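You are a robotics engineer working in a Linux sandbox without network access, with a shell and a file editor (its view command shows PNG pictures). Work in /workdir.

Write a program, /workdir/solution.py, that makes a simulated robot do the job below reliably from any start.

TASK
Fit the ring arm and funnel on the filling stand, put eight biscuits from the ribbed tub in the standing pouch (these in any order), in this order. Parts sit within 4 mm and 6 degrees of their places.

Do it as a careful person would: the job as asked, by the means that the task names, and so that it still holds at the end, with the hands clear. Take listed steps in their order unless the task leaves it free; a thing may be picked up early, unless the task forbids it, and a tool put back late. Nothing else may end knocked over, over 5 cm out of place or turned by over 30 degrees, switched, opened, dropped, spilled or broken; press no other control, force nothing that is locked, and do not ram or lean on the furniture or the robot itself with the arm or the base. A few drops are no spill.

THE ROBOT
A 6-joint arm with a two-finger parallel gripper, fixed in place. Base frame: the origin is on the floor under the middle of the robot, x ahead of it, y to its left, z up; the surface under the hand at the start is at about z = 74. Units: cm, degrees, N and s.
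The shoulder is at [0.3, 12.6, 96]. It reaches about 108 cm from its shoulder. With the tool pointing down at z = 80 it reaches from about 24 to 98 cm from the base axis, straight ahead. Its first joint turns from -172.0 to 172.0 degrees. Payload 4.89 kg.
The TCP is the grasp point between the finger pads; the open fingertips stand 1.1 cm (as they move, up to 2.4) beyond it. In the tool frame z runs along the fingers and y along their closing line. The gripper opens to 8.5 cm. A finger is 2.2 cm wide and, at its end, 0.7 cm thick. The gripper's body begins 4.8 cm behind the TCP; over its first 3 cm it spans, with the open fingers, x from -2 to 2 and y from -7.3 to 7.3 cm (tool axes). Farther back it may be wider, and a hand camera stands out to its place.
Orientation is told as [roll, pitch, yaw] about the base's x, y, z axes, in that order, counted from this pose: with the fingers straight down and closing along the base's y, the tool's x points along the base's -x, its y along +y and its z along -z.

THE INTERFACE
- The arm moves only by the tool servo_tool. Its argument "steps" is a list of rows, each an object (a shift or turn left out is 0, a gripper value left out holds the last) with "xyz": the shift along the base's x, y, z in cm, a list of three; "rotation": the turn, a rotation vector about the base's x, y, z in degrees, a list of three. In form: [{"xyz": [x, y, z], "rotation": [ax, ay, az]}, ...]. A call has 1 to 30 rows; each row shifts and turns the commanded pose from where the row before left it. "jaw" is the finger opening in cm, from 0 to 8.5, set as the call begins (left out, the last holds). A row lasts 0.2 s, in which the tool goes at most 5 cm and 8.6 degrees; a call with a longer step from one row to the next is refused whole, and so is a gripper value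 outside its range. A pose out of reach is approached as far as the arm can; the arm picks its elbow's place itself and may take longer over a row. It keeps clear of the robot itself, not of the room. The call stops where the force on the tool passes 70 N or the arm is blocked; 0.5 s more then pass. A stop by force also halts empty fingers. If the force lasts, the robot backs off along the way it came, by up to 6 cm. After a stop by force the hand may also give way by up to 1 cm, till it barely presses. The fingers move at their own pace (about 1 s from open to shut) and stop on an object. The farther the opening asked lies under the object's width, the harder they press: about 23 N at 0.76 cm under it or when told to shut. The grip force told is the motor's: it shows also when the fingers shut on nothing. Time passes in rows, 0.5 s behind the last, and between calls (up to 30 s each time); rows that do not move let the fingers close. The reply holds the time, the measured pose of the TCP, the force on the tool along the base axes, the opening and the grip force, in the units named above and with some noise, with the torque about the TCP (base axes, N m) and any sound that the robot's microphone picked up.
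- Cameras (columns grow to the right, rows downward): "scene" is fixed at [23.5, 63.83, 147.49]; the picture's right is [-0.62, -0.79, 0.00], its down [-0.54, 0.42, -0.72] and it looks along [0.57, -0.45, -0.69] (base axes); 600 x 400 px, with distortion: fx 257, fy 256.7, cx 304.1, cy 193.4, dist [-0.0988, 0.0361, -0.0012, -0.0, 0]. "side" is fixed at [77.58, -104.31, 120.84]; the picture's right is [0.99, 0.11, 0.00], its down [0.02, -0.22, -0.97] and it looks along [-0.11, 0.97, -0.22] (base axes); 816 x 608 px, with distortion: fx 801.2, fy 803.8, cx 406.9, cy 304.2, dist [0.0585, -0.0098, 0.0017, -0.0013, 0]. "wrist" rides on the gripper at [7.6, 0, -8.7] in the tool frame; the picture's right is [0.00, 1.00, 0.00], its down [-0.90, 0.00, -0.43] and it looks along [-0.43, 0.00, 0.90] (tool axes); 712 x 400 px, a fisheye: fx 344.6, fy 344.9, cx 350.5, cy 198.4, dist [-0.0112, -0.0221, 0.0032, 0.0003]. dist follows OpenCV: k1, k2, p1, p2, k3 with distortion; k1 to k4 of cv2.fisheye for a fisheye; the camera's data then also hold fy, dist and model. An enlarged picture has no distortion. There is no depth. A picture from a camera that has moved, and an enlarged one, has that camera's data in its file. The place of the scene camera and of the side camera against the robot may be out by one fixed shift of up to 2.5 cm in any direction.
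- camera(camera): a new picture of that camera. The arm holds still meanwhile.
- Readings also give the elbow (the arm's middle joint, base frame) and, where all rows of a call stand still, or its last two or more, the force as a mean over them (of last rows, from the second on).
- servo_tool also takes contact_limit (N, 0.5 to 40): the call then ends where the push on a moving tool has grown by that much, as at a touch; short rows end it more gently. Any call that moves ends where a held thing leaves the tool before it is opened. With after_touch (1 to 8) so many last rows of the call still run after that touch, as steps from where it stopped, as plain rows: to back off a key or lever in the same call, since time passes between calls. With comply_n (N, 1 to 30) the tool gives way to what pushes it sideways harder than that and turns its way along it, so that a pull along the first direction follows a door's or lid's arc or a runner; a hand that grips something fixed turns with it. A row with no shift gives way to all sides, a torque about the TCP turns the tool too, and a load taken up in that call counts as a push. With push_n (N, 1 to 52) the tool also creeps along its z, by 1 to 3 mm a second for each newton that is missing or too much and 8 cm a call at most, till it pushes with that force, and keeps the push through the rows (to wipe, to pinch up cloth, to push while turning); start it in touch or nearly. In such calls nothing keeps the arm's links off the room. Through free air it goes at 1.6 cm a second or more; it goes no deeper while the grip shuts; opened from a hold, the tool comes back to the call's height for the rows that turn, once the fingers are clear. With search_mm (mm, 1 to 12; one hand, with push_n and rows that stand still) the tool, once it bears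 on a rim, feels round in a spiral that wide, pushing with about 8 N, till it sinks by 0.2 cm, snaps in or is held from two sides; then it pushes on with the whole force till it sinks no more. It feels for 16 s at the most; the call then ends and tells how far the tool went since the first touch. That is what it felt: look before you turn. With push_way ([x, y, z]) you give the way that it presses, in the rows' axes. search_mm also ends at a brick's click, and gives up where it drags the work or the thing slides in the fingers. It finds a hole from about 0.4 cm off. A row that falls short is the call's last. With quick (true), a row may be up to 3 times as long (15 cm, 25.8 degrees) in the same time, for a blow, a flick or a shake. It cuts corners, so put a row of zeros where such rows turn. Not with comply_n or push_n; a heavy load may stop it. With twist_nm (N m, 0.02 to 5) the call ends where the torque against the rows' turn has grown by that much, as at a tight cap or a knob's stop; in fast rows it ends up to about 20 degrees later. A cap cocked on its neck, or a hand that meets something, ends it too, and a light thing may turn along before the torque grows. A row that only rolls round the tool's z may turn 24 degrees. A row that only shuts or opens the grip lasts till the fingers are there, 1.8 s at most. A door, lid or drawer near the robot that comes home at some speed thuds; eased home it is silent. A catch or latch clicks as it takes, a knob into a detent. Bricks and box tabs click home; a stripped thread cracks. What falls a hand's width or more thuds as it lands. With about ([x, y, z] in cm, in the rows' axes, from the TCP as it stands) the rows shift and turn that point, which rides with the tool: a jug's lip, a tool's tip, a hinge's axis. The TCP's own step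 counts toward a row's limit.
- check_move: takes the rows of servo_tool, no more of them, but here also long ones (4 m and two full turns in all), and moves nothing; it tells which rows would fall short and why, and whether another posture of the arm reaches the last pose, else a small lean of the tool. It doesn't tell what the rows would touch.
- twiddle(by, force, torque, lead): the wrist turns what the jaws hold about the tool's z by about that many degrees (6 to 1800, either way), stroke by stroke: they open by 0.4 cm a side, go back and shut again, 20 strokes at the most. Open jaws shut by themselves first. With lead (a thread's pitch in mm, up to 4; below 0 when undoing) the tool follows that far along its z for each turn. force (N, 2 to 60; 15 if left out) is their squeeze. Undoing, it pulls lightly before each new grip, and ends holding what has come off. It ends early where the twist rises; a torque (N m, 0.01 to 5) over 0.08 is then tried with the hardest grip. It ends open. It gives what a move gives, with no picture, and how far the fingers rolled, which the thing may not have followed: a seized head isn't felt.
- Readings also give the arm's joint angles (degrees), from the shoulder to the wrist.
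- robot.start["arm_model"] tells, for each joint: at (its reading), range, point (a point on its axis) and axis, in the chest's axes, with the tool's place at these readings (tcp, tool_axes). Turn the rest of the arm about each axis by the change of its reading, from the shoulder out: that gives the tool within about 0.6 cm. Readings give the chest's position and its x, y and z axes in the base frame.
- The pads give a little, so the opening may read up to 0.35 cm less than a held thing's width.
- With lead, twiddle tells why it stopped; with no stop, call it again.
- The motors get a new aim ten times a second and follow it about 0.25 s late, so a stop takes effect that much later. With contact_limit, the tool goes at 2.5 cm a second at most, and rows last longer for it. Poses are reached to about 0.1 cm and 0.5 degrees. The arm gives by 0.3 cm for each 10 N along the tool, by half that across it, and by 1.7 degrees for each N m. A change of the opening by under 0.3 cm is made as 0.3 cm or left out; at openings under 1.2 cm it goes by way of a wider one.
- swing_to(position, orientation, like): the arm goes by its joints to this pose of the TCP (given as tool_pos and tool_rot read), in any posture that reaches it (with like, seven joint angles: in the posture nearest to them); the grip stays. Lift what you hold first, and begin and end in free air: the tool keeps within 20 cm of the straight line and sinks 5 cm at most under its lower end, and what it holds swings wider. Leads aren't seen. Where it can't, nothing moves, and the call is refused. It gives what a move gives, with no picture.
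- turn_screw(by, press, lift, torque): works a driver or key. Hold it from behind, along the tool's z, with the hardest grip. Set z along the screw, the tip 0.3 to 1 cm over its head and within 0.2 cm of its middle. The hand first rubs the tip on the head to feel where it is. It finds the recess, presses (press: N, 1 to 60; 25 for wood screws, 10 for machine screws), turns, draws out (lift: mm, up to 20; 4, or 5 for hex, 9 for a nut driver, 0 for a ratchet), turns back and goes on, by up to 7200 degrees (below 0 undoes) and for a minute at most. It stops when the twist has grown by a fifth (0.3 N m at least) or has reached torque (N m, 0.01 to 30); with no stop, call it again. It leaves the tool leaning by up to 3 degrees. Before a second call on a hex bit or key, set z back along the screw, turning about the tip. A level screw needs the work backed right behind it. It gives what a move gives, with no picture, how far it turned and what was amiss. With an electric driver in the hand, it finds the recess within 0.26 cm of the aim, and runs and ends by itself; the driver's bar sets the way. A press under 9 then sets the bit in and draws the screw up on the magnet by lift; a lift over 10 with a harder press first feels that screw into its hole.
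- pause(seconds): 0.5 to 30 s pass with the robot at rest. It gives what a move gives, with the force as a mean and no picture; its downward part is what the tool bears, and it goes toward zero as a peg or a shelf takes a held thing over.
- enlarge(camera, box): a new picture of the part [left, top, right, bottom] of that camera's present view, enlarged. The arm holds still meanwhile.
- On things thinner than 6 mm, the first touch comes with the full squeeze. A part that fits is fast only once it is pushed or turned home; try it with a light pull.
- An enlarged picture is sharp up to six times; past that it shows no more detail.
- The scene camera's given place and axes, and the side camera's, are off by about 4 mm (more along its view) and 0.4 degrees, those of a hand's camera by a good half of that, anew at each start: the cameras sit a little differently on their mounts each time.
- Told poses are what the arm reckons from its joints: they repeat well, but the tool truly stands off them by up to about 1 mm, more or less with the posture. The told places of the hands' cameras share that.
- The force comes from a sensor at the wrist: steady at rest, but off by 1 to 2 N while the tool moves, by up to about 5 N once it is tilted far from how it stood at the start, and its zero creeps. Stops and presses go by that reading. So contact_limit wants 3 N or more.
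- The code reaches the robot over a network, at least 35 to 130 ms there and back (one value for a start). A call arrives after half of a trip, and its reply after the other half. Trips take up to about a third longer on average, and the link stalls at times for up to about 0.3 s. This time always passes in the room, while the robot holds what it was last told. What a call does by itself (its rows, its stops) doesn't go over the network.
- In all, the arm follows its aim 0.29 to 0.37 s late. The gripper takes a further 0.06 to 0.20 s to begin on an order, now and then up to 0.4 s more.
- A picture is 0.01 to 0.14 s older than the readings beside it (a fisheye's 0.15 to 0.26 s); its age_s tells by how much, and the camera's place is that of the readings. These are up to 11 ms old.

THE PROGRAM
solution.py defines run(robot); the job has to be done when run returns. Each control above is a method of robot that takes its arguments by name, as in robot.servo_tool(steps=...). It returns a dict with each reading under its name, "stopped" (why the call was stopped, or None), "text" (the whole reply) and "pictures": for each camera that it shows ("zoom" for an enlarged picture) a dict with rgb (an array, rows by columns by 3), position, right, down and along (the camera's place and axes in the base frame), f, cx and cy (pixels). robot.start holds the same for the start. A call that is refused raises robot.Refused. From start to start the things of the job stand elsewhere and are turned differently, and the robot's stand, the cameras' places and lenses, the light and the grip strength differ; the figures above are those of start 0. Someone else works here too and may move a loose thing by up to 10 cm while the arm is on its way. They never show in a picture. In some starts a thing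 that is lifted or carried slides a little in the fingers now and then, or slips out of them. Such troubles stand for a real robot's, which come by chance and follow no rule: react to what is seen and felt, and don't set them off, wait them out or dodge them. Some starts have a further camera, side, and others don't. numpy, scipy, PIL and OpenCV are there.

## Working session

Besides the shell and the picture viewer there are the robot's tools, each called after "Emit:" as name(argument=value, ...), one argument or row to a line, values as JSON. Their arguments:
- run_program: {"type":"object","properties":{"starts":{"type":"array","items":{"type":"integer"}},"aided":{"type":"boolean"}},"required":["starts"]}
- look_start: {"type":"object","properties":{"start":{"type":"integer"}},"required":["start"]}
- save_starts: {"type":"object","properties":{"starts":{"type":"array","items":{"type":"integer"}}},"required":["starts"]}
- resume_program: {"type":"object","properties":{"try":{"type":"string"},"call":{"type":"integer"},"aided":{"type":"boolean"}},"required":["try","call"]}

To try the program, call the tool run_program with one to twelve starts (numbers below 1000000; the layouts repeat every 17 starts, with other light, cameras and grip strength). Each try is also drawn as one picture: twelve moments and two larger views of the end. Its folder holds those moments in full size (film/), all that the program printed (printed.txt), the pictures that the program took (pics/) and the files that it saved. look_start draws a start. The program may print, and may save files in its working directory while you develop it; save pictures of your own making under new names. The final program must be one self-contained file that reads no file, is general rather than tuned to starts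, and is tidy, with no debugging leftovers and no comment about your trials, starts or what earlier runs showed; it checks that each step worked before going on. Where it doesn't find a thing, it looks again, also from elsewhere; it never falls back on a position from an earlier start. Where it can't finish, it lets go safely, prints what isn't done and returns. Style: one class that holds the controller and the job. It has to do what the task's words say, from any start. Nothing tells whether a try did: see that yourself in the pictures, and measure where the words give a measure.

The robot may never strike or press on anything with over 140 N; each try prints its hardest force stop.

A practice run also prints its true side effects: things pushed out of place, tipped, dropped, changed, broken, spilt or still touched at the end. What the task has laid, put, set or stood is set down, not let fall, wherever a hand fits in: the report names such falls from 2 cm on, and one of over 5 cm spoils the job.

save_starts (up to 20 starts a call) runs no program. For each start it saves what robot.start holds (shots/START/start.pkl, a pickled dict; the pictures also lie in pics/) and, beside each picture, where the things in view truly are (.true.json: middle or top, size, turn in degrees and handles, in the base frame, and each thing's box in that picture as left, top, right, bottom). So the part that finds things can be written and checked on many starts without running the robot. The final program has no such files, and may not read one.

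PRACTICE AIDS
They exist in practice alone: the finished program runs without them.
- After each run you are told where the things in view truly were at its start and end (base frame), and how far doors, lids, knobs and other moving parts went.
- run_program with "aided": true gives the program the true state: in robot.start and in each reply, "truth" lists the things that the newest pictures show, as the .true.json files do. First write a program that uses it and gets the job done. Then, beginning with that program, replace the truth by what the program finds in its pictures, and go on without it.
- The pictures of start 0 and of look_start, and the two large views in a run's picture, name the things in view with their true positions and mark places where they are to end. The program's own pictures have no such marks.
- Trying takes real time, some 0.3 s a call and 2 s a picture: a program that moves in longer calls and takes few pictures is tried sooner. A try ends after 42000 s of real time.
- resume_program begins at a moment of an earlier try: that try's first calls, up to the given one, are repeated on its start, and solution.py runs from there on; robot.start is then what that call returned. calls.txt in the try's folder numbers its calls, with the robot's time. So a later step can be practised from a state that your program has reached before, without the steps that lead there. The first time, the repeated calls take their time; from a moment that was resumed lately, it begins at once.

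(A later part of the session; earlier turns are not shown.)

```bash
cd /workdir; for d in runs/027*; do echo $d $(grep ' tub' $d/dbg.txt | awk '{print $NF}'); grep -E 'held|down -?[0-9.]+$|seated| funnel \[' $d/dbg.txt | grep -v step; tail -4 $d/dbg.txt; done
```

```text
runs/027_start28 0.2 -0.6 0.3 -0.1 -0.7 -0.1 -0.1 -0.7
 held [ 0.06  0.01 -0.03  0.17 -0.01 -0.03] 0.9
 down 0.03
 down -0.06
 seated [ 0.07 -0.07  0.02  0.23 -0.47  0.04] 0.63
 funnel [ 0.07 -0.15 -0.13  0.33 -0.35  0.  ] 0.66
 step stand the pouch up 596.4
 grasp 0.15 20.7
 step put the pouch back 613.8
 label [ 0.05 -0.68  0.    0.    0.    2.87] 0.63 0.78
runs/027_start30 0.2 -0.7 0.3 -0.1 -0.8 0.0 -0.2 -0.7
 held [-0.01 -0.01  0.02  0.2  -0.51  0.18] 0.93
 down 0.02
 down 0.02
 seated [-0.03  0.03  0.05  0.07 -0.87 -0.01] 0.62
 funnel [-0.06 -0.03 -0.14  0.56 -1.04  0.  ] 0.78
 step stand the pouch up 568.1
 grasp 0.17 40.6
 step put the pouch back 584.6
 label [ 0.37 -0.69  0.    0.    0.    6.88] 0.67 0.82
runs/027_start32 0.2 -0.6 0.2 -0.1 -0.8 0.0 0.0 -0.8
 held [ 0.03 -0.03  0.02 -0.28 -0.72 -0.16] 0.93
 down 0.01
 down -0.02
 seated [ 0.05 -0.01 -0.09  0.01 -0.2  -0.07] 0.6
 funnel [-0.06 -0.15 -0.2   0.89 -1.32  0.  ] 0.82
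 lying [0.72 0.14 2.4 ] [  7.04   0.   121.67] 0.95 0.43
 step stand the pouch up 601.3
 grasp 0.15 27.1
 step put the pouch back 617.9
runs/027_start33 0.2 -0.8 0.2 0.0 -0.8 -0.1 -0.1 -0.8
 held [-0.03  0.08  0.21 -0.02 -0.26  0.11] 0.95
 down -0.06
 down -0.1
 seated [-0.01  0.04 -0.02 -0.51 -0.6  -0.2 ] 0.58
 funnel [-0.02  0.04 -0.18  0.56 -0.83  0.  ] 0.73
 lying [0.31 0.01 2.4 ] [ 13.98   0.   114.79] 0.73 0.59
 step stand the pouch up 550.3
 grasp 0.17 23.6
 step put the pouch back 565.9
runs/027_start35 0.4 -0.9 -0.5 -0.2 -0.6 -0.2 -0.1 -0.6
 held [ 0.05  0.12 -0.08  0.46 -0.23  0.18] 0.89
 down -0.01
 down -0.02
 seated [ 0.   -0.02 -0.02  0.54 -0.62  0.23] 0.6
 funnel [ 0.02 -0.13 -0.16  0.48 -1.07  0.  ] 0.7
 lying [ 0.82 -0.4   2.4 ] [  2.21   0.   128.47] 0.94 0.52
 step stand the pouch up 532.9
 grasp 0.16 40.3
 step put the pouch back 548.7
runs/027_start42 0.2 -0.7 0.2 -0.1
 held [ 0.05  0.03 -0.07  0.14  0.16 -0.06] 0.93
 down -0.13
 down -0.14
 seated [ 0.09 -0.04 -0.18 -0.09  0.05 -0.02] 0.6
 funnel [ 0.11 -0.09 -0.24  0.55 -0.93  0.  ] 0.73
 grasp 0.47 36.0
 lying [0.73 0.38 2.4 ] [ -0.61   0.   123.68] 0.87 0.5
 lying [ 6.88 -2.92  2.4 ] [ -7.07   0.   141.99] 0.37 0.25
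 lying [15.82  3.83  2.4 ] [-3.18  0.   90.05] 0.29 0.23
```

```bash
cd /workdir && ls && wc src/*.py && cat src/a_head.py src/a_models.py src/b_motion.py
```

```text
cal.pkl
cal3.npy
ed.py
explib.py
ik.py
lib.py
m1.py
m2.py
m3.py
m4.py
mk.sh
mos.py
pics
runs
shots
solution.py
src
start0
t1.py
t2.py
t3.py
t4.py
t5.py
v
vt.py
   72   342  2538 src/a_head.py
   55   347  2467 src/a_models.py
  113   573  5374 src/b_motion.py
  117   766  6530 src/c_vision.py
  432  2541 22525 src/d_job.py
  789  4569 39434 total
"""Assemble the filling stand and put eight biscuits into its pouch.

Lengths are in cm and angles in degrees, in the robot's base frame.  A pose of a thing is
[x, y, z, roll, pitch, yaw]; a pose of the tool is a pair (position, rotation).
"""
import cv2
import numpy as np
from scipy.optimize import least_squares
from scipy.spatial.transform import Rotation

UP = np.array([0.0, 0.0, 1.0])
TABLE = 74.0
CAMERA = np.array([-7.6, 0.0, 8.7])         # from the TCP, with the tool down at yaw 0
LIGHT, DARK, GREY, TINT, RED = range(5)     # channels of a prepared picture


def heading(yaw):
    return np.array([np.cos(np.radians(yaw)), np.sin(np.radians(yaw)), 0.0])


def bearing(vector):
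    return np.degrees(np.arctan2(vector[1], vector[0]))


def turn(yaw, pitch=0.0, roll=0.0):
    return Rotation.from_euler("xyz", [roll, pitch, yaw], degrees=True)


def nearest(angle, target, period=360.0):
    """The angle equal to the given one, modulo the period, that lies nearest to the target."""
    return target + (angle - target + period / 2) % period - period / 2


def level(point, z):
    return np.array([point[0], point[1], z], float)


def gap(p, q):
    return float(np.hypot(p[0] - q[0], p[1] - q[1]))


def attitude(pose):
    return turn(pose[5], pose[4], pose[3])


def place(pose, points):
    return attitude(pose).apply(points) + pose[:3]


def edge(points, channel, facing=UP, depth=0.0):
    """Model edge through the points.  Seen against `facing`, the channel is higher on its left.

    Each row holds a point, the direction to its right, the direction along the edge, the
    channel, and the depth of the wall under the edge, whose foot is the outline when it shows.
    """
    points = np.asarray(points, float)
    along = np.gradient(points, axis=0)
    along /= np.linalg.norm(along, axis=1, keepdims=True)
    across = np.cross(along, facing)
    across /= np.linalg.norm(across, axis=1, keepdims=True)
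    return np.c_[points, across, along, np.tile([channel, depth], (len(points), 1))]


def box(x0, x1, half, z, channel, depth=0.0, count=10, margin=0.12):
    corners = np.array([[x0, -half, z], [x1, -half, z], [x1, half, z], [x0, half, z]], float)
    share = np.linspace(margin, 1 - margin, count)[:, None]
    return np.vstack([edge(a + (b - a) * share, channel, depth=depth)
                      for a, b in zip(corners, np.roll(corners, -1, axis=0))])


def circle(x, radius, z, channel, count=40):
    return edge([[x, 0, z] + radius * heading(a) for a in np.linspace(-172, 172, count)], channel)


def label():
    """The pouch's round label and the band across it; x runs to the mouth, z out of the label."""
    def on_wall(x, arc):
        return np.c_[6.2 + x + 0 * arc, 6.1 * np.sin(arc / 6.1), 6.1 * np.cos(arc / 6.1) - 2.65]

    around, band = np.radians(np.linspace(-170, 170, 30)), np.linspace(-2.2, 2.2, 10)
    return np.vstack([edge(on_wall(2.75 * np.cos(around), 2.75 * np.sin(around)), TINT),
                      edge(on_wall(-0.5, -band), GREY), edge(on_wall(0.6, band), GREY)])


def film():
    """The seams and the lower lip of the lying pouch."""
    x, y = np.linspace(1, 15, 14), np.linspace(-5.8, 5.8, 14)
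    seam = np.c_[x, -np.interp(x, [1, 8], [6.4, 6.6]), np.interp(x, [1, 15], [0.7, 0.05])]
    return np.vstack([edge(seam, GREY), edge(seam[::-1] * [1, -1, 1], GREY),
                      edge(np.c_[15.7 + 0 * y, y, 2.4 * ((y / 6.5) ** 2 - 1)], GREY)])


def stood_up(model):
    return np.c_[turn(0, -90).apply(model[:, :9].reshape(-1, 3)).reshape(-1, 9), model[:, 9:]]


# The stand's origin is under its post; x runs from the pouch's place to the post.
PLATE_TOP, COLLAR_TOP, POST_TOP, ARM_LENGTH = 0.8, 19.6, 24.9, 9.18
PLATE = box(-15.1, 3.3, 9.46, PLATE_TOP, GREY, depth=0.4, count=14, margin=0.08)
COLLAR = box(-1.38, 1.38, 1.38, COLLAR_TOP, DARK, count=8)
STAND = np.vstack([PLATE, COLLAR])

# The ring arm's origin is the top of its red socket; x runs from the ring to the socket.
SOCKET_HEIGHT = 3.2
RING_ARM = np.vstack([box(-1.23, 1.23, 1.23, 0, RED, depth=SOCKET_HEIGHT, count=6),
                      box(-0.83, 0.83, 0.83, 0, DARK, count=6),
                      circle(-ARM_LENGTH, 5.22, -1.57, GREY, 30),
                      circle(-ARM_LENGTH, 4.73, -1.57, TINT, 30)])

FUNNEL_HEIGHT, FUNNEL_SEAT = 8.6, 25.5      # of its rim: on the table, and in the ring
FUNNEL = circle(0, 6.62, 0, GREY, 60)

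TUB = np.vstack([box(-7.6, 7.6, 9.3, 1.9, GREY, count=12, margin=0.2),
                 box(-6.0, 6.0, 7.45, 1.2, DARK, count=6)])
SLOTS = [(x, y) for x in (-3.2, 3.2) for y in (6.1, 2.03, -2.03, -6.1)]

POUCH_LENGTH, LYING_AXIS = 15.5, 2.4
STANDING_POUCH = stood_up(label())
LYING_POUCH = np.vstack([label(), film()])

CLEAR = TABLE + 30                          # the hand passes over everything at this height
LOOKOUTS = [(53, 10, 119), (42, 28, 119), (55, -12, 119), (58, 36, 119), (38, 4, 119)]
BISCUITS = 8
GENTLE = 0.27                               # jaws told to shut would crack a biscuit
TRIES = 4


class PouchFiller:
    """Controller and job.  A step that goes wrong raises RuntimeError and is tried again."""

    def __init__(self, robot):
        self.robot = robot
        self.reading = robot.start
        self.opening = 8.5
        self.bias = np.zeros(6)         # error of the hand camera's mount: shift and turn
        self.trail = []                 # tool poses since the thing in the hand was taken
        self.stand = self.tub = self.pouch = None
        self.slots = list(SLOTS)
        arm = robot.start["arm_model"]
        self.hub = np.add(arm["point"][0], robot.start["chest position"])
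        self.offset = np.dot(np.subtract(arm["tcp"], arm["point"][0]), arm["axis"][1])

    # ------------------------------------------------------------------ motion

    @property
    def tool(self):
        roll, pitch, yaw = self.reading["tool_rot"]
        return np.array(self.reading["tool_pos"], float), turn(yaw, pitch, roll)

    def move(self, *poses, step=4.5, swing=8.0, jaw=None, touch=None):
        """Go through tool poses.  With touch (N), stop at a contact and tell if there was one."""
        rows = []
        position, rotation = self.tool
        for target, aim in poses:
            shift, twist = target - position, (aim * rotation.inv()).as_rotvec(degrees=True)
            count = int(max(np.linalg.norm(shift) / step, np.linalg.norm(twist) / swing)) + 1
            rows += [{"xyz": (shift / count).tolist(), "rotation": (twist / count).tolist()}] * count
            position, rotation = target, aim
        options = {"contact_limit": touch} if touch else {}
        if jaw is not None and jaw != self.opening:
            options["jaw"] = self.opening = jaw
        for first in range(0, len(rows), 30):
            self.reading = self.robot.servo_tool(steps=rows[first:first + 30], **options)
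            options.pop("jaw", None)
            stopped = self.reading["stopped"]
            if stopped and touch and "left the tool" not in stopped:
                return True
            self.require(not stopped, stopped)
            self.require("out of reach" not in self.reading["text"], "a pose is out of reach")
        self.require(np.linalg.norm(self.tool[0] - position) < 1.2, "the arm fell short")
        if self.trail:
            self.trail += poses
        return False

    def shift(self, by, **options):
        position, rotation = self.tool
        return self.move((position + by, rotation), **options)

    def untwisted(self, position, rotation):
        """The yaw at which the wrist is in the middle of its range at this tool pose."""
        out = position + rotation.apply(24.2 * UP) - self.hub
        return bearing(out) - np.degrees(np.arcsin(min(1, self.offset / np.hypot(*out[:2]))))

    def spare_reach(self, position, rotation):
        """How far the arm is from its full stretch at this tool pose."""
        up, side = rotation.apply(UP), heading(self.untwisted(position, rotation) + 90)
        link = np.cross(side, up)
        wrist = position + 24.2 * up - self.offset * side - 10 * link / np.linalg.norm(link)
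        return 81.7 - np.linalg.norm(wrist - self.hub)

    def travel(self, position, rotation, **options):
        """Go to a tool pose over the top of everything, turning the way the wrist allows."""
        tops, yaws = [], []
        for point, aim in (self.tool, (position, rotation)):
            top = level(point, max(point[2], CLEAR))
            excess = max(0, 2 - self.spare_reach(top, aim))
            tops.append(top - 1.2 * excess * heading(bearing(top - self.hub)))
            yaws.append(nearest(bearing(aim.apply([0, 1, 0])) - 90, self.untwisted(point, aim)))
        halfway = [(np.mean(tops, axis=0), turn(np.mean(yaws)))] * bool(np.ptp(yaws) > 120)
        self.move((tops[0], self.tool[1]), *halfway, (tops[1], rotation), (position, rotation),
                  **options)

    def set_jaw(self, opening):
        self.opening = opening
        self.reading = self.robot.servo_tool(steps=[{"xyz": [0, 0, 0]}], jaw=opening)

    def holding(self):
        return self.opening < 1 and self.reading["grip_width"] > self.opening + 0.07

    def grasp(self, least, most, opening=0):
        self.set_jaw(opening)
        width = self.reading["grip_width"]
        print("DBG grasp", width, self.reading["finger_force"])
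        self.require(least < width < most, f"the fingers closed to {width:.2f} cm")
        self.trail = [self.tool]

    def release(self, opening):
        self.require(self.holding(), "the hand is empty")
        self.trail = []
        self.set_jaw(opening)

    def withdraw(self):
        """Put a held thing back the way it came, open the hand and take it clear."""
        if self.holding() and self.trail:
            trail, self.trail = self.trail, []
            self.move(*trail[::-1], step=2, touch=10)
        self.trail = []
        self.set_jaw(min(8.5, self.reading["grip_width"] + 2.5) if self.opening < 1
                     else self.opening)
        position, rotation = self.tool
        back = rotation.apply(UP)
        if back[2] < 0.85 and position[2] < TABLE + 14:
            self.shift(9 * heading(bearing(back)) + UP, step=2)
        self.travel(level(self.tool[0], CLEAR), rotation)

    @staticmethod
    def require(condition, trouble):
        if not condition:
            raise RuntimeError(trouble)
```

```bash
cd /workdir && cat src/c_vision.py && cat mk.sh ed.py
```

```text
    # ------------------------------------------------------------------ vision

    @staticmethod
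    def channels(picture):
        if "channels" not in picture:
            rgb = cv2.GaussianBlur(np.asarray(picture["rgb"], np.float32), (0, 0), 0.8)
            r, g, b = np.moveaxis(np.log(rgb + 8), 2, 0)
            light = (r + g + b) / 3
            picture["channels"] = [light, -light, b - r, r - b, r - 1.5 * g + 0.5 * b]
        return picture["channels"]

    def project(self, picture, points, bias=None):
        bias = self.bias if bias is None else bias
        axes = np.array([picture["right"], picture["down"], picture["along"]])
        seen = (np.asarray(points) - picture["position"]) @ axes.T - bias[:3]
        seen = seen @ Rotation.from_rotvec(bias[3:], degrees=True).as_matrix()
        if picture.get("model") == "fisheye":
            off = np.hypot(seen[..., 0], seen[..., 1]) + 1e-9
            angle = np.minimum(np.arctan2(off, seen[..., 2]), 1.5)
            scale = angle * np.polyval([*picture["dist"][::-1], 1], angle ** 2) / off
        else:
            scale = 1 / np.maximum(seen[..., 2], 1e-3)
        focal = [picture["f"], picture.get("fy", picture["f"])]
        return seen[..., :2] * scale[..., None] * focal + [picture["cx"], picture["cy"]]

    def sample(self, picture, channel, pixels):
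        """A channel at a grid of pixels; not a number outside the picture."""
        pixels = np.clip(pixels, -9, 9999).astype(np.float32)
        return cv2.remap(self.channels(picture)[int(channel)], pixels[..., 0], pixels[..., 1],
                         cv2.INTER_LINEAR, borderValue=np.nan)

    def scan(self, picture, model, guess, reach, turns=(0,), cell=0.4):
        """Slide and turn a model about a guessed pose; gives the best pose and its score."""
        model = model.copy()
        side = int(reach / cell)
        pad = int(np.linalg.norm(model[:, :3], axis=1).max() / cell) + 3
        steps = np.arange(-side - pad, side + pad + 1) * cell
        grid = np.stack(np.meshgrid(guess[0] + steps, guess[1] + steps, [0.0], indexing="ij"),
                        axis=-1)[:, :, 0]
        layers = {}

        def window(point, channel):
            i, j, k = np.round((point - guess[:3]) / [cell, cell, cell / 2]).astype(int)
            if (k, channel) not in layers:
                pixels = self.project(picture, grid + UP * (guess[2] + k * cell / 2))
                layers[k, channel] = self.sample(picture, channel, pixels)
            return layers[k, channel][pad + i:pad + i + 2 * side + 1,
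                                      pad + j:pad + j + 2 * side + 1]

        best, top = None, -np.inf
        for angle in turns:
            pose = np.add(guess, [0, 0, 0, 0, 0, angle], dtype=float)
            inner = place(pose, model[:, :3] - cell * model[:, 3:6])
            outer = place(pose, model[:, :3] + cell * model[:, 3:6])
            total = sum(np.fmin(np.fmax(window(p, c) - window(q, c), -0.08), 0.16)
                        for p, q, c in zip(inner, outer, model[:, 9])) / (0.16 * len(model))
            i, j = np.unravel_index(total.argmax(), total.shape)
            if total[i, j] > top:
                pose[:2] += (np.array([i, j]) - side) * cell
                best, top = pose, float(total[i, j])
        return best, top

    def edges(self, picture, model, pose, reach, bias=None):
        """The steepest fall of each edge point's channel within reach of where it should be."""
        rotation = attitude(pose)
        eye = rotation.inv().apply(picture["position"] - pose[:3])
        shows = np.sum((eye - model[:, :3]) * model[:, 3:6], axis=1) > 0
        local = model[:, :3] - np.outer(shows * model[:, 10], UP)
        pixels, right, ahead = (self.project(picture, place(pose, local + shift), bias)
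                                for shift in (0, reach * model[:, 3:6], 0.01 * model[:, 6:9]))
        normal = (ahead - pixels)[:, ::-1] * [1, -1]
        normal /= np.linalg.norm(normal, axis=1, keepdims=True) + 1e-12
        width = np.sum((right - pixels) * normal, axis=1)
        normal *= np.sign(width)[:, None]
        offsets = np.outer(np.maximum(np.abs(width), 2.5), np.linspace(-1, 1, 41))
        line = pixels[:, None] + offsets[..., None] * normal[:, None]
        fall = np.zeros(offsets.shape)
        for channel in np.unique(model[:, 9]):
            rows = model[:, 9] == channel
            step = 1.5 * normal[rows, None]
            fall[rows] = (self.sample(picture, channel, line[rows] - step)
                          - self.sample(picture, channel, line[rows] + step))
        inside = np.isfinite(fall).all(axis=1)
        peak = np.nan_to_num(fall).argmax(axis=1)
        rows = np.arange(len(model))
        found = inside & (peak > 0) & (peak < 40) & (fall[rows, peak] > 0.06)
        return local[found], line[rows, peak][found], normal[found], int(inside.sum())

    def fit(self, pictures, model, guess, slack, reach=0.6, calibrate=False):
        """Fit a model's pose to its edges.  Gives the pose and the share of edges that agree.

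        slack tells how far each figure may differ from the guess.  With calibrate, the error
        of the hand camera's mount is fitted too.
        """
        guess = np.r_[guess, np.zeros(6)] if calibrate else np.array(guess, float)
        slack = np.r_[slack, [0.3] * 6] if calibrate else np.array(slack, float)
        free = slack > 0
        state = guess.copy()

        def misfit(values, matches):
            state[free] = values
            bias = state[6:] if calibrate else None
            errors = [np.sum((self.project(picture, place(state, local), bias) - pixels) * normal,
                             axis=1)
                      for picture, (local, pixels, normal, _) in zip(pictures, matches)
                      if len(local)]
            return np.concatenate([(values - guess[free]) / slack[free], *errors])

        for share, spread in ((1, 3), (1, 2), (0.6, 1.5), (0.4, 1), (0.3, 1)):
            bias = state[6:] if calibrate else None
            matches = [self.edges(p, model, state, reach * share, bias) for p in pictures]
            result = least_squares(misfit, state[free], args=(matches,), loss="soft_l1",
                                   f_scale=spread, x_scale=slack[free], max_nfev=12)
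            state[free] = result.x
        agree = np.sum(np.abs(result.fun[free.sum():]) < 2.5)
        expected = max(sum(match[3] for match in matches), 0.4 * len(model))
        return state, float(agree / expected)
cd /workdir; cat src/a_head.py src/a_models.py src/b_motion.py src/c_vision.py src/d_job.py > solution.py
if [ "$1" = final ]; then sed -i '/print("DBG/d; /np.set_printoptions/d' solution.py; else sed -i 's/print("DBG/dbg("/' solution.py; printf '\n\ndef dbg(*a):\n    with open("dbg.txt", "a") as f:\n        print(*[round(x, 2) if isinstance(x, float) else x for x in a], file=f)\n' >> solution.py; fi
python3 -c "import solution"
import re
def sub(f,a,b,n=1):
    f='/workdir/src/'+f+'.py'; s=open(f).read(); assert s.count(a)>=1,(f,a); assert n==0 or s.count(a)==n,(f,a,s.count(a)); open(f,'w').write(s.replace(a,b))
def meth(f,name,new):
    f='/workdir/src/'+f+'.py'; s=open(f).read()
    m=re.search(r'(    @\w+\n)?    def '+name+r'\(.*?(?=\n    (@|def |# ---)|\n\ndef |\Z)',s,re.S); assert m,name
    open(f,'w').write(s[:m.start()]+(new.strip('\n')+'\n' if new else '')+s[m.end()+(0 if new else 1):])
```

```bash
cd /workdir && cat src/d_job.py
```

```text
    def snap(self, target=None, radius=None):
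        """A picture from the hand's camera, enlarged around the target where that helps."""
        self.reading = self.robot.pause(seconds=0.5)
        if target is not None:
            lens = self.robot.start["pictures"]["wrist"]
            roll, pitch, yaw = self.robot.start["tool_rot"]
            position, rotation = self.tool
            change = rotation * turn(yaw, pitch, roll).inv()
            view = dict(lens, position=position + rotation.apply(CAMERA),
                        **{axis: change.apply(lens[axis]) for axis in ("right", "down", "along")})
            half = lens["f"] * np.arctan(radius / np.linalg.norm(target - view["position"]))
            size = np.array(np.shape(lens["rgb"])[1::-1])
            if half < size.min() / 2:
                middle = np.clip(self.project(view, target), half, size - half)
                part = [int(value) for value in (*(middle - half), *(middle + half))]
                return self.robot.enlarge(camera="wrist", box=part)["pictures"]["zoom"]
        return self.robot.camera(camera="wrist")["pictures"]["wrist"]

    def look_down(self, target, radius, yaw, sight=14.0, height=CLEAR):
        """A picture of the target, seen at the given angle from the vertical."""
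        back = np.tan(np.radians(sight)) * (height + CAMERA[2] - target[2]) + CAMERA[0]
        self.travel(level(target - back * heading(yaw), height), turn(yaw), jaw=8.5)
        return self.snap(target, radius)

    def search(self, name, model, height, turns, confirm, cell=0.4):
        """Scan the table from one lookout after another till `confirm` accepts a find."""
        for lookout in LOOKOUTS:
            if lookout not in self.surveys:
                self.travel(np.array(lookout, float), turn(0), jaw=8.5)
                self.surveys[lookout] = self.snap()
            middle = np.array([lookout[0] + 15, lookout[1], TABLE + height, 0, 0, 0])
            pose, score = self.scan(self.surveys[lookout], model, middle, 40, turns, cell)
            pose = confirm(pose, score)
            if pose is not None:
                return pose
        raise RuntimeError(f"the {name} is not to be seen")

    # ------------------------------------------------------------------ the stand

    def at(self, ahead, left, height=0.0):
        """A point told from the pouch's place on the stand: towards the post, to the left, up."""
        return place(self.stand, [ahead - ARM_LENGTH, left, height])

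    def facing(self, yaw=0.0):
        return nearest(self.stand[5], 0) + yaw

    def find_stand(self):
        """Locate the stand, and calibrate the hand's camera on it from two opposite sides."""
        def confirm(pose, score):
            if score < 0.6:
                return None
            inset = PLATE[:, :3].mean(axis=0)
            middle = place(pose, inset)
            above = self.look_down(middle, 22, 0, sight=16, height=CLEAR + 12)
            sides = [np.r_[middle - turn(yaw).apply(inset), 0, 0, yaw]
                     for yaw in pose[5] + np.arange(0, 360, 90)]
            sides = [self.fit([above], PLATE, side, [2, 2, 0, 0, 0, 10], 1.2)[0] for side in sides]
            black = COLLAR[:, :3] - 0.3 * COLLAR[:, 3:6]
            darkness = [np.nan_to_num(self.sample(above, DARK, self.project(
                above, place(side, black)[None])), nan=-9).mean() for side in sides]
            pose = sides[int(np.argmax(darkness))]
            collar = place(pose, COLLAR_TOP * UP)
            pictures = [self.look_down(collar, 11, bearing(collar - self.hub) + yaw, sight=1)
                        for yaw in (90, -90)]
            state, agree = self.fit(pictures, STAND, pose, [2, 2, 0, 0, 0, 10], 0.8, True)
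            return state if agree > 0.65 else None

        state = self.search("filling stand", PLATE, 0, range(0, 90, 4), confirm)
        self.stand, self.bias = state[:6], state[6:]

    def close_in(self, model, pose, slack, grip, heights, jaw, pictures=()):
        """Come down on a thing in stages, measuring it anew at each; gives its last pose."""
        pictures = list(pictures)
        for height in heights:
            position, rotation = grip(pose)
            stage = position + height * rotation.apply(UP), rotation
            if height == heights[0]:
                self.travel(*stage, jaw=jaw)
            else:
                self.move(stage)
            pictures.append(self.snap(place(pose, model[:, :3].mean(axis=0)), 11))
            self.require(self.fit(pictures[-1:], model, pose, slack, 0.5)[1] > 0.4,
                         "the part is no longer where it was seen")
            pose = self.fit(pictures, model, pose, slack, 0.5)[0]
        if self.move(grip(pose), step=1, touch=8):
            self.require(self.tool[0][2] < grip(pose)[0][2] + 0.5, "the fingers met something")
            self.shift(0.25 * UP)
        return pose

    # ------------------------------------------------------------------ the ring arm

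    def find_ring_arm(self):
        def confirm(pose, score):
            if score < 0.5:
                return None
            picture = self.look_down(place(pose, [-6.6, 0, -1.6]), 15, 0)
            pose = self.scan(picture, RING_ARM, pose, 12, range(0, 360, 4), 0.3)[0]
            leans = [(0, 0), (0.6, -6), (-0.7, 0), (-0.7, 6), (-0.7, 12), (1.2, -12)]
            pose = max((self.scan(picture, RING_ARM, pose + [0, 0, rise, 0, pitch, 0], 1.5,
                                  range(-8, 9, 2), 0.2) for rise, pitch in leans),
                       key=lambda find: find[1])[0]
            pose, agree = self.fit([picture], RING_ARM, pose, [2, 2, 1, 8, 8, 10], 0.5)
            return (pose, picture) if agree > 0.55 else None

        return self.search("ring arm", RING_ARM, 4, range(0, 360, 4), confirm, 0.3)

    def socket_grip(self, pose):
        """The hand along the socket, its camera over the ring, as far as the wrist turns."""
        position, rotation = place(pose, 0.7 * UP), attitude(pose)
        twist = nearest(pose[5] - self.untwisted(position, rotation), 0)
        return position, rotation * turn(np.clip(twist, -172, 172) - twist)

    def socket_over_post(self, height):
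        """The tool pose that holds the socket's top over the post, as it sits in the hand."""
        position, rotation = self.tool
        guess = np.r_[position - 0.7 * UP, rotation.as_euler("xyz", degrees=True)]
        held, agree = self.fit([self.snap()], RING_ARM, guess, [0.3, 0.3, 0.5, 1, 5, 1], 0.5)
        print("DBG held", held - guess, agree)
        self.require(agree > 0.3, "the ring arm sits askew in the hand")
        change = turn(self.facing()) * attitude(held).inv()
        return place(self.stand, height * UP) + change.apply(position - held[:3]), change * rotation

    def ring_arm_seated(self):
        seat = np.r_[place(self.stand, (COLLAR_TOP + SOCKET_HEIGHT) * UP), 0, 0, self.facing()]
        middle = place(seat, [-6.6, 0, -1.6])
        pictures = [self.look_down(middle, 9.5, self.facing(yaw), 16) for yaw in (0, -90)]
        pose, agree = self.fit(pictures, RING_ARM, seat, [1, 1, 1, 4, 4, 4], 0.5)
        print("DBG seated", pose - seat, agree)
        return (agree > 0.4 and np.linalg.norm(place(pose, [-6.6, 0, -1.6]) - middle) < 0.38
                and np.abs(pose - seat)[3:].max() < 5)

    def fit_ring_arm(self):
        pose, picture = self.find_ring_arm()
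        self.close_in(RING_ARM, pose, [1, 1, 1, 8, 8, 8], self.socket_grip, (16, 5), 4.5, [picture])
        self.grasp(2.1, 2.8)
        self.shift(5 * UP, step=1.5)
        hover = POST_TOP + SOCKET_HEIGHT + 1.2
        self.travel(place(self.stand, (hover + 2.5) * UP), turn(self.facing()), step=3.5)
        self.move(self.socket_over_post(hover), step=1)
        seat = self.tool[0][2] - hover + COLLAR_TOP + SOCKET_HEIGHT
        self.shift((seat - 0.6 - self.tool[0][2]) * UP, step=0.4, touch=8)
        print("DBG down", self.tool[0][2] - seat)
        if self.tool[0][2] < seat + 4.5:
            self.shift((seat - 0.9 - self.tool[0][2]) * UP, step=0.3, touch=20)
            print("DBG down", self.tool[0][2] - seat)
        if self.tool[0][2] > seat + 1.2:
            self.reading = self.robot.servo_tool(steps=[{"xyz": [0, 0, 0]}] * 5, push_n=12,
                                                 search_mm=6)
            self.shift((seat - 0.6 - self.tool[0][2]) * UP, step=0.4, touch=15)
            self.require(self.tool[0][2] < seat + 1.2, "the socket does not go on the post")
        self.release(4.5)
        self.require(self.ring_arm_seated(), "the ring arm is not in its place")

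    # ------------------------------------------------------------------ the funnel

    def rim_grip(self, pose):
        return pose[:3] - 6.3 * heading(self.facing()) + 0.8 * UP, turn(self.facing(-90))

    def funnel_seated(self):
        seat = np.r_[self.at(0, 0, FUNNEL_SEAT), 0, 0, 0]
        pictures = [self.look_down(seat[:3], 9, self.facing(yaw), 20, CLEAR + 3) for yaw in (-90, 0)]
        pose, agree = self.fit(pictures, FUNNEL, seat, [1, 1, 1, 5, 5, 0])
        print("DBG funnel", pose - seat, agree)
        return agree > 0.3 and np.linalg.norm((pose - seat)[:3]) < 0.38 and np.hypot(*pose[3:5]) < 5

    def fit_funnel(self):
        def confirm(pose, score):
            if score < 0.65:
                return None
            picture = self.look_down(pose[:3], 14, self.facing(-90))
            pose = self.scan(picture, FUNNEL, pose, 12, cell=0.3)[0]
            pose, agree = self.fit([picture], FUNNEL, pose, [2, 2, 0, 0, 0, 0])
            return pose if agree > 0.5 else None

        pose = self.search("funnel", FUNNEL, FUNNEL_HEIGHT, (0,), confirm)
        self.close_in(FUNNEL, pose, [1, 1, 0.3, 0, 0, 0], self.rim_grip, (5,), 3)
        self.grasp(0.12, 0.8)
        self.shift(4 * UP, step=1)
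        position, rotation = self.rim_grip(self.at(0, 0, FUNNEL_SEAT))
        over = position[2] + 9.5
        self.move((level(self.tool[0], over), rotation), (level(position, over), rotation),
                  (position + 4 * UP, rotation), step=3)
        self.move((position - 1.5 * UP, rotation), step=0.4, touch=5)
        print("DBG down", self.tool[0] - position)
        self.release(2.5)
        self.require(self.funnel_seated(), "the funnel is not in its place")

    # ------------------------------------------------------------------ the pouch

    def look_at_label(self, pose, aside):
        """A picture of the standing pouch's label from in front, or from behind through the film."""
        target = place(pose, [-3.45, 0, 6.2])
        behind = abs(aside) > 90
        rotation = turn(pose[5] + nearest(aside, 0, 180), 50 if behind else -25)
        eye = target - 23 * heading(pose[5] + aside) + (25 if behind else 19) * UP
        self.travel(eye - rotation.apply(CAMERA), rotation, jaw=8.5)
        return self.snap(target, 15)

    def find_standing_pouch(self, guess, asides):
        """Measure the standing pouch from two of the given sides."""
        pictures, pose = [], np.array(guess, float)
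        for aside in asides:
            picture = self.look_at_label(pose, aside)
            found, score = self.scan(picture, STANDING_POUCH, pose, 14, range(-40, 41, 8), 0.3)
            if score < 0.62:
                continue
            pictures = pictures[-1:] * (gap(found, pose) < 2) + [picture]
            slack = [2, 2, 1, 3, 3, 10] if len(pictures) == 2 else [2, 2, 0, 0, 0, 10]
            pose, agree = self.fit(pictures, STANDING_POUCH, found, slack, 0.6)
            print("DBG label", pose - guess, score, agree)
            if len(pictures) == 2 and agree > 0.5:
                return pose
        raise RuntimeError("the standing pouch is not to be seen")

    def lift_pouch(self, guess):
        """Take the empty pouch by the lip of its label wall; only the pads go in."""
        pose = self.pouch = self.find_standing_pouch(guess, (35, -15, 10, 50, -35))
        lip, rotation = place(pose, [-3.9, 0, POUCH_LENGTH + 0.7]), turn(pose[5] - 90)
        self.travel(lip + 4 * UP, rotation, jaw=3.5)
        self.move((lip, rotation), step=1.5)
        self.grasp(0.07, 0.5)
        self.move((level(lip, TABLE + 20.5), rotation), step=1)

    def set_pouch_aside(self):
        """No hand fits between funnel and pouch, so the pouch is filled beside the stand."""
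        self.tub = self.find_tub()
        ring = self.search("ring arm", RING_ARM, 4, range(0, 360, 4),
                           lambda pose, score: pose if score > 0.55 else None, 0.3)
        others = [(self.tub, 11), (ring, 9), (place(ring, [-ARM_LENGTH, 0, 0]), 7)]
        spot = max((self.at(-13, left) for left in range(-4, 2)),
                   key=lambda point: min(gap(point, other) - size for other, size in others))
        home = np.r_[self.at(0, 0, PLATE_TOP), 0, 0, self.facing()]
        self.lift_pouch(home if self.pouch is None else self.pouch)
        lip, rotation = spot - 3.4 * heading(self.facing()), turn(self.facing(-90))
        self.move((lip + 20 * UP, rotation), step=1.5, swing=5)
        self.move((lip + (POUCH_LENGTH + 0.7) * UP, rotation), step=0.7)
        self.release(3)
        self.pouch = np.r_[spot, 0, 0, self.facing()]
        self.shift(4 * UP, step=2)

    def bed(self):
        """Where the pouch's bottom edge lies for filling, and the way its mouth points."""
        foot, yaw = self.at(12.7, 15), self.facing(69)
        while (yaw < self.facing(90)
               and self.spare_reach(foot + 23 * heading(yaw) + 3.7 * UP, turn(yaw, 72)) < 3.5):
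            yaw += 1
        return foot, yaw

    @staticmethod
    def lip_grip(foot, yaw, tilt):
        """The tool pose that holds the upper lip of a pouch tilted about its bottom edge."""
        thickness = np.interp(tilt, [70, 90], [7.1, 5.6])
        rotation = turn(yaw, np.interp(tilt, [0, 50, 90], [0, 50, 70])) * turn(-90)
        lip = foot + turn(yaw, tilt).apply([-thickness, 0, POUCH_LENGTH - 0.9])
        return lip + rotation.apply(1.6 * UP), rotation

    def let_lip_go(self):
        self.release(2.5)
        self.shift(4 * heading(self.bed()[1]), step=2)

    def foot(self):
        """Where the bottom edge of the lying pouch touches the table."""
        return level(place(self.pouch, [-0.6, 0, 0]), TABLE)

    def viewpoint(self):
        return self.foot() + 23 * heading(self.pouch[5]) + 16 * UP, turn(self.pouch[5], 42)

    def find_lying_pouch(self, *route):
        """Measure the lying pouch from over its mouth; gives the picture."""
        for rise in (0, 8):
            position, rotation = self.viewpoint()
            self.move(*route, (position + rise * UP, rotation), step=4)
            route = ()
            picture = self.snap(place(self.pouch, [10, 0, 0]), 12 + rise)
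            guess = self.pouch * [1, 1, 1, 0, 0, 1]
            pose, score = self.scan(picture, LYING_POUCH, guess, 13, range(-40, 41, 4), 0.3)
            pose, agree = self.fit([picture], LYING_POUCH, pose, [2, 2, 0, 5, 0, 10])
            print("DBG lying", turn(-self.bed()[1]).apply(pose[:3] - self.bed()[0]), pose[3:], score, agree)
            if score > 0.5:
                self.pouch = pose
                return picture
        raise RuntimeError("the lying pouch is not to be seen")

    def lay_pouch(self):
        foot, yaw = self.bed()
        self.lift_pouch(self.pouch)
        rotation = turn(self.facing(-90))
        arc = [self.lip_grip(foot + 6.2 * max(0, 1 - tilt / 50) * heading(yaw), yaw, tilt)
               for tilt in range(0, 91, 5)]
        self.move((self.at(-15, 17, 21), rotation), (self.at(3, 18, 21), rotation),
                  (arc[0][0] + 3.3 * UP, arc[0][1]), step=2, swing=5)
        self.move(*arc, step=1.5, swing=6)
        self.let_lip_go()
        self.pouch = np.r_[foot + LYING_AXIS * UP, 0, 0, yaw]
        self.find_lying_pouch()

    def raise_mouth(self):
        """Lift the lying pouch by its upper lip, so that the biscuits slide to its bottom."""
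        foot, yaw = self.foot(), self.pouch[5]
        bed, bed_yaw = self.bed()
        lip, rotation = self.lip_grip(foot, yaw, 90)
        out = heading(yaw)
        self.move((lip + 5 * out + 3 * UP, rotation), (lip + 3 * out, rotation), (lip, rotation),
                  step=2, jaw=3.5)
        self.grasp(0.07, 0.5)
        shares = [(tilt, min(1, (90 - tilt) / 50)) for tilt in range(85, 24, -5)]
        self.move(*[self.lip_grip(foot + share * (bed - foot), yaw + share * (bed_yaw - yaw), tilt)
                    for tilt, share in shares], step=2, swing=6)

    def tip_pouch(self):
        self.raise_mouth()
        foot, yaw = self.bed()
        self.move(*[self.lip_grip(foot, yaw, tilt) for tilt in range(30, 91, 5)], step=2, swing=6)
        self.let_lip_go()
        self.pouch = np.r_[foot + LYING_AXIS * UP, 0, 0, yaw]
        self.find_lying_pouch()

    def stand_pouch_up(self):
        """The full pouch hangs aslant from its lip, and rights itself as it is set down."""
        self.raise_mouth()
        foot, yaw = self.bed()
        out, rotation = heading(yaw), turn(yaw - 90)
        spot = foot + 3 * out
        self.move((spot - out + 19.5 * UP, rotation), (spot + 19.2 * UP, rotation),
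                  (spot + 17 * UP, rotation), (spot - out + 16.4 * UP, rotation),
                  (spot - 3.6 * out + 16.2 * UP, rotation), step=0.7, swing=4)
        self.release(3)
        self.shift(4 * UP, step=2)
        self.pouch = np.r_[spot - 0.9 * out, 0, 0, yaw]

    def return_pouch(self):
        """Carry the pouch by a side seam, which leaves its mouth free to pass under the funnel."""
        pose = self.pouch = self.find_standing_pouch(self.pouch, (185, 225, 205, 245))
        side, rotation = heading(pose[5] + 90), turn(pose[5] - 90, -40)
        seam = level(place(pose, [0, 6.3, 10]), TABLE + 10)
        self.travel(seam + 7 * side + 6 * UP, rotation, jaw=8.5)
        self.move((seam, rotation), step=2)
        self.grasp(0.07, 0.6)
        self.move((seam + 2.5 * UP, rotation), step=0.7)
        rotation = turn(self.facing(-90), -44)
        self.move(*[(self.at(*point), rotation)
                    for point in ((7, 25, 13), (1, 21, 12), (0, 18.5, 11.4))], step=1.2, swing=5)
        self.move((self.at(0, 17, 10.7), rotation), (self.at(0, 7.1, 10.7), rotation), step=0.7)
        self.release(8.5)
        self.move((self.at(0, 16, 14), rotation), step=1.5)
        home = np.r_[self.at(0, 0, PLATE_TOP), 0, 0, self.facing()]
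        self.pouch = self.find_standing_pouch(home, (-15, 35, 10))
        self.require(gap(self.pouch, home) < 2, "the pouch is not under the funnel")

    # ------------------------------------------------------------------ the biscuits

    def find_tub(self):
        def confirm(pose, score):
            return pose if score > 0.65 else None

        return self.search("tub", TUB, 0, self.facing(-90) + np.arange(-90, 90, 4), confirm)

    def route(self):
        """Low tool poses round the front of the stand, from the pouch to the tub."""
        return [(self.at(*point), turn(self.facing(yaw))) for point, yaw in
                (((8, 22, 16), 45), ((-10, 13, 13), 0), ((-14.5, 0, 12), 0), ((-12, -13, 12.5), -15))]

    def biscuit_along_slot(self, picture, slot):
        """How far the biscuit stands from its slot's middle; its far end shows against a wall."""
        along = np.arange(9, 35) / 10
        strip = [place(self.tub, np.c_[slot[0] + along, slot[1] + y + 0 * along, 2.3 + 0 * along])
                 for y in np.linspace(-0.7, 0.5, 13)]
        grey = np.sort(self.sample(picture, GREY, self.project(picture, strip)), axis=0)[-3]
        return along[2 + np.nan_to_num(grey[:-4] - grey[4:]).argmax()] - 2.4

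    def take_biscuit(self):
        slot = self.slots[0]
        self.move(*self.route(), (place(self.tub, [*slot, 12.5]), turn(self.tub[5])), jaw=2.8)
        picture = self.snap()
        pose, score = self.scan(picture, TUB, self.tub, 2, range(-6, 7, 2), 0.3)
        self.tub, agree = self.fit([picture], TUB, pose, [2, 2, 0, 0, 0, 10])
        self.require(agree > 0.4, "the tub is no longer where it was seen")
        along = self.biscuit_along_slot(picture, slot)
        print("DBG tub", self.tub, score, agree, slot, along)
        grip, rotation = place(self.tub, [slot[0] + along, slot[1], 5.8]), turn(self.tub[5])
        self.move((grip + 2.5 * UP, rotation), step=2.5)
        self.require(not self.move((grip, rotation), step=1, touch=6), "the fingers met something")
        self.slots.append(self.slots.pop(0))
        self.grasp(GENTLE + 0.07, 1.1, GENTLE)
        self.slots.pop()
        self.shift(6.7 * UP, step=2)

    def add_biscuit(self):
        self.take_biscuit()
        self.find_lying_pouch(*self.route()[::-1])
        out, rotation = heading(self.pouch[5]), turn(self.pouch[5], 72)
        mouth = self.foot() + 3.7 * UP + POUCH_LENGTH * out
        self.move((mouth + 7.5 * out, rotation), step=3)
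        self.move((mouth - out, rotation), step=1.2)
        self.release(3)
        self.move((mouth + 5 * out + 0.2 * UP, rotation), step=1.2)
        self.find_lying_pouch()

    # ------------------------------------------------------------------ the job

    def attempt(self, name, step):
        for _ in range(TRIES):
            try:
                print("DBG step", name, self.reading["clock"])
                step()
                return True
            except (RuntimeError, self.robot.Refused) as trouble:
                print(f"{name}: {trouble}")
                self.surveys = {}
                if "no longer" not in str(trouble):
                    return False
                self.withdraw()
        return False

    def run(self):
        np.set_printoptions(precision=2, suppress=True, linewidth=170)
        self.surveys = {}
        steps = [("find the stand", self.find_stand), ("set the pouch aside", self.set_pouch_aside),
                 ("fit the ring arm", self.fit_ring_arm), ("fit the funnel", self.fit_funnel),
                 ("lay the pouch down", self.lay_pouch)]
        for number in range(1, BISCUITS + 1):
            steps += [(f"put biscuit {number} in", self.add_biscuit), ("tip the pouch", self.tip_pouch)]
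        steps[-1:] = [("stand the pouch up", self.stand_pouch_up), ("put the pouch back", self.return_pouch),
                      ("check", self.funnel_seated)]
        for name, step in steps:
            if not self.attempt(name, step):
                return


def run(robot):
    PouchFiller(robot).run()
```

```bash
cd /workdir && ls runs | tr '\n' ' '; ls runs/027_start30; for s in 28 30 32 33 35 42; do echo == $s; grep -E "grasp" runs/027_start$s/dbg.txt | awk '{printf "%s/%s ", $2,$3}'; echo; done; cat runs/027_start30/printed.txt
```

```text
002_start4 003_start4 004_start4 005_start4 006_start4 007_start4 008_start4 009_start4 010_start4 011_start4 012_start4 013_start4 014_start4 015_start4 016_start4 017_start4 018_start4 019_start4 020_start4 021_start4 022_start4 023_start17 023_start18 023_start19 023_start20 024_start22 024_start23 024_start24 024_start25 024_start26 024_start27 024_start28 024_start29 025_start30 025_start31 025_start32 026_start30 027_start28 027_start30 027_start32 027_start33 027_start35 027_start42 calls.txt
dbg.txt
film
film.png
pics
printed.txt
solution.py
== 28
0.15/20.5 2.51/21.2 0.28/15.5 0.15/20.4 0.59/20.3 0.15/20.6 0.59/19.7 0.15/20.9 0.59/18.9 0.15/20.9 0.56/19.0 0.15/20.8 0.56/19.0 0.15/20.6 0.53/18.8 0.15/21.1 0.56/19.3 0.15/21.1 0.56/18.5 0.15/20.7 
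== 30
0.17/40.8 2.48/41.0 0.2/34.1 0.17/41.1 0.48/37.5 0.17/40.8 0.44/37.2 0.17/40.7 0.51/38.0 0.17/41.1 0.41/37.5 0.17/41.1 0.44/37.3 0.17/40.9 0.44/37.4 0.17/40.8 0.48/37.6 0.17/40.6 0.44/36.9 0.17/40.6 
== 32
0.15/26.9 2.49/26.8 0.21/21.2 0.15/26.6 0.57/24.9 0.15/26.5 0.57/24.4 0.15/26.4 0.57/24.9 0.15/26.6 0.57/24.8 0.15/27.1 0.51/24.3 0.15/26.7 0.57/25.0 0.15/26.7 0.57/25.4 0.15/26.7 0.51/24.7 0.15/27.1 
== 33
0.17/23.7 2.48/23.8 0.38/20.7 0.17/24.2 0.59/22.3 0.17/24.0 0.53/21.7 0.17/23.9 0.59/22.4 0.17/24.0 0.53/22.2 0.17/23.9 0.56/22.3 0.17/23.8 0.56/22.3 0.17/23.8 0.56/21.8 0.17/23.2 0.56/21.9 0.17/23.6 
== 35
0.16/40.0 2.48/39.7 0.32/34.7 0.16/39.7 0.52/37.0 0.16/40.3 0.44/36.1 0.16/39.5 0.52/37.4 0.16/39.6 0.44/36.3 0.16/39.8 0.48/36.8 0.16/40.2 0.44/36.5 0.16/40.0 0.48/36.8 0.16/39.8 0.44/36.6 0.16/40.3 
== 42
0.16/38.5 2.47/38.5 0.36/34.8 0.16/38.8 0.47/35.5 0.16/38.8 0.47/35.3 0.16/38.9 0.47/36.0 0.16/38.9 0.47/36.0 
put the pouch back: the standing pouch is not to be seen
```

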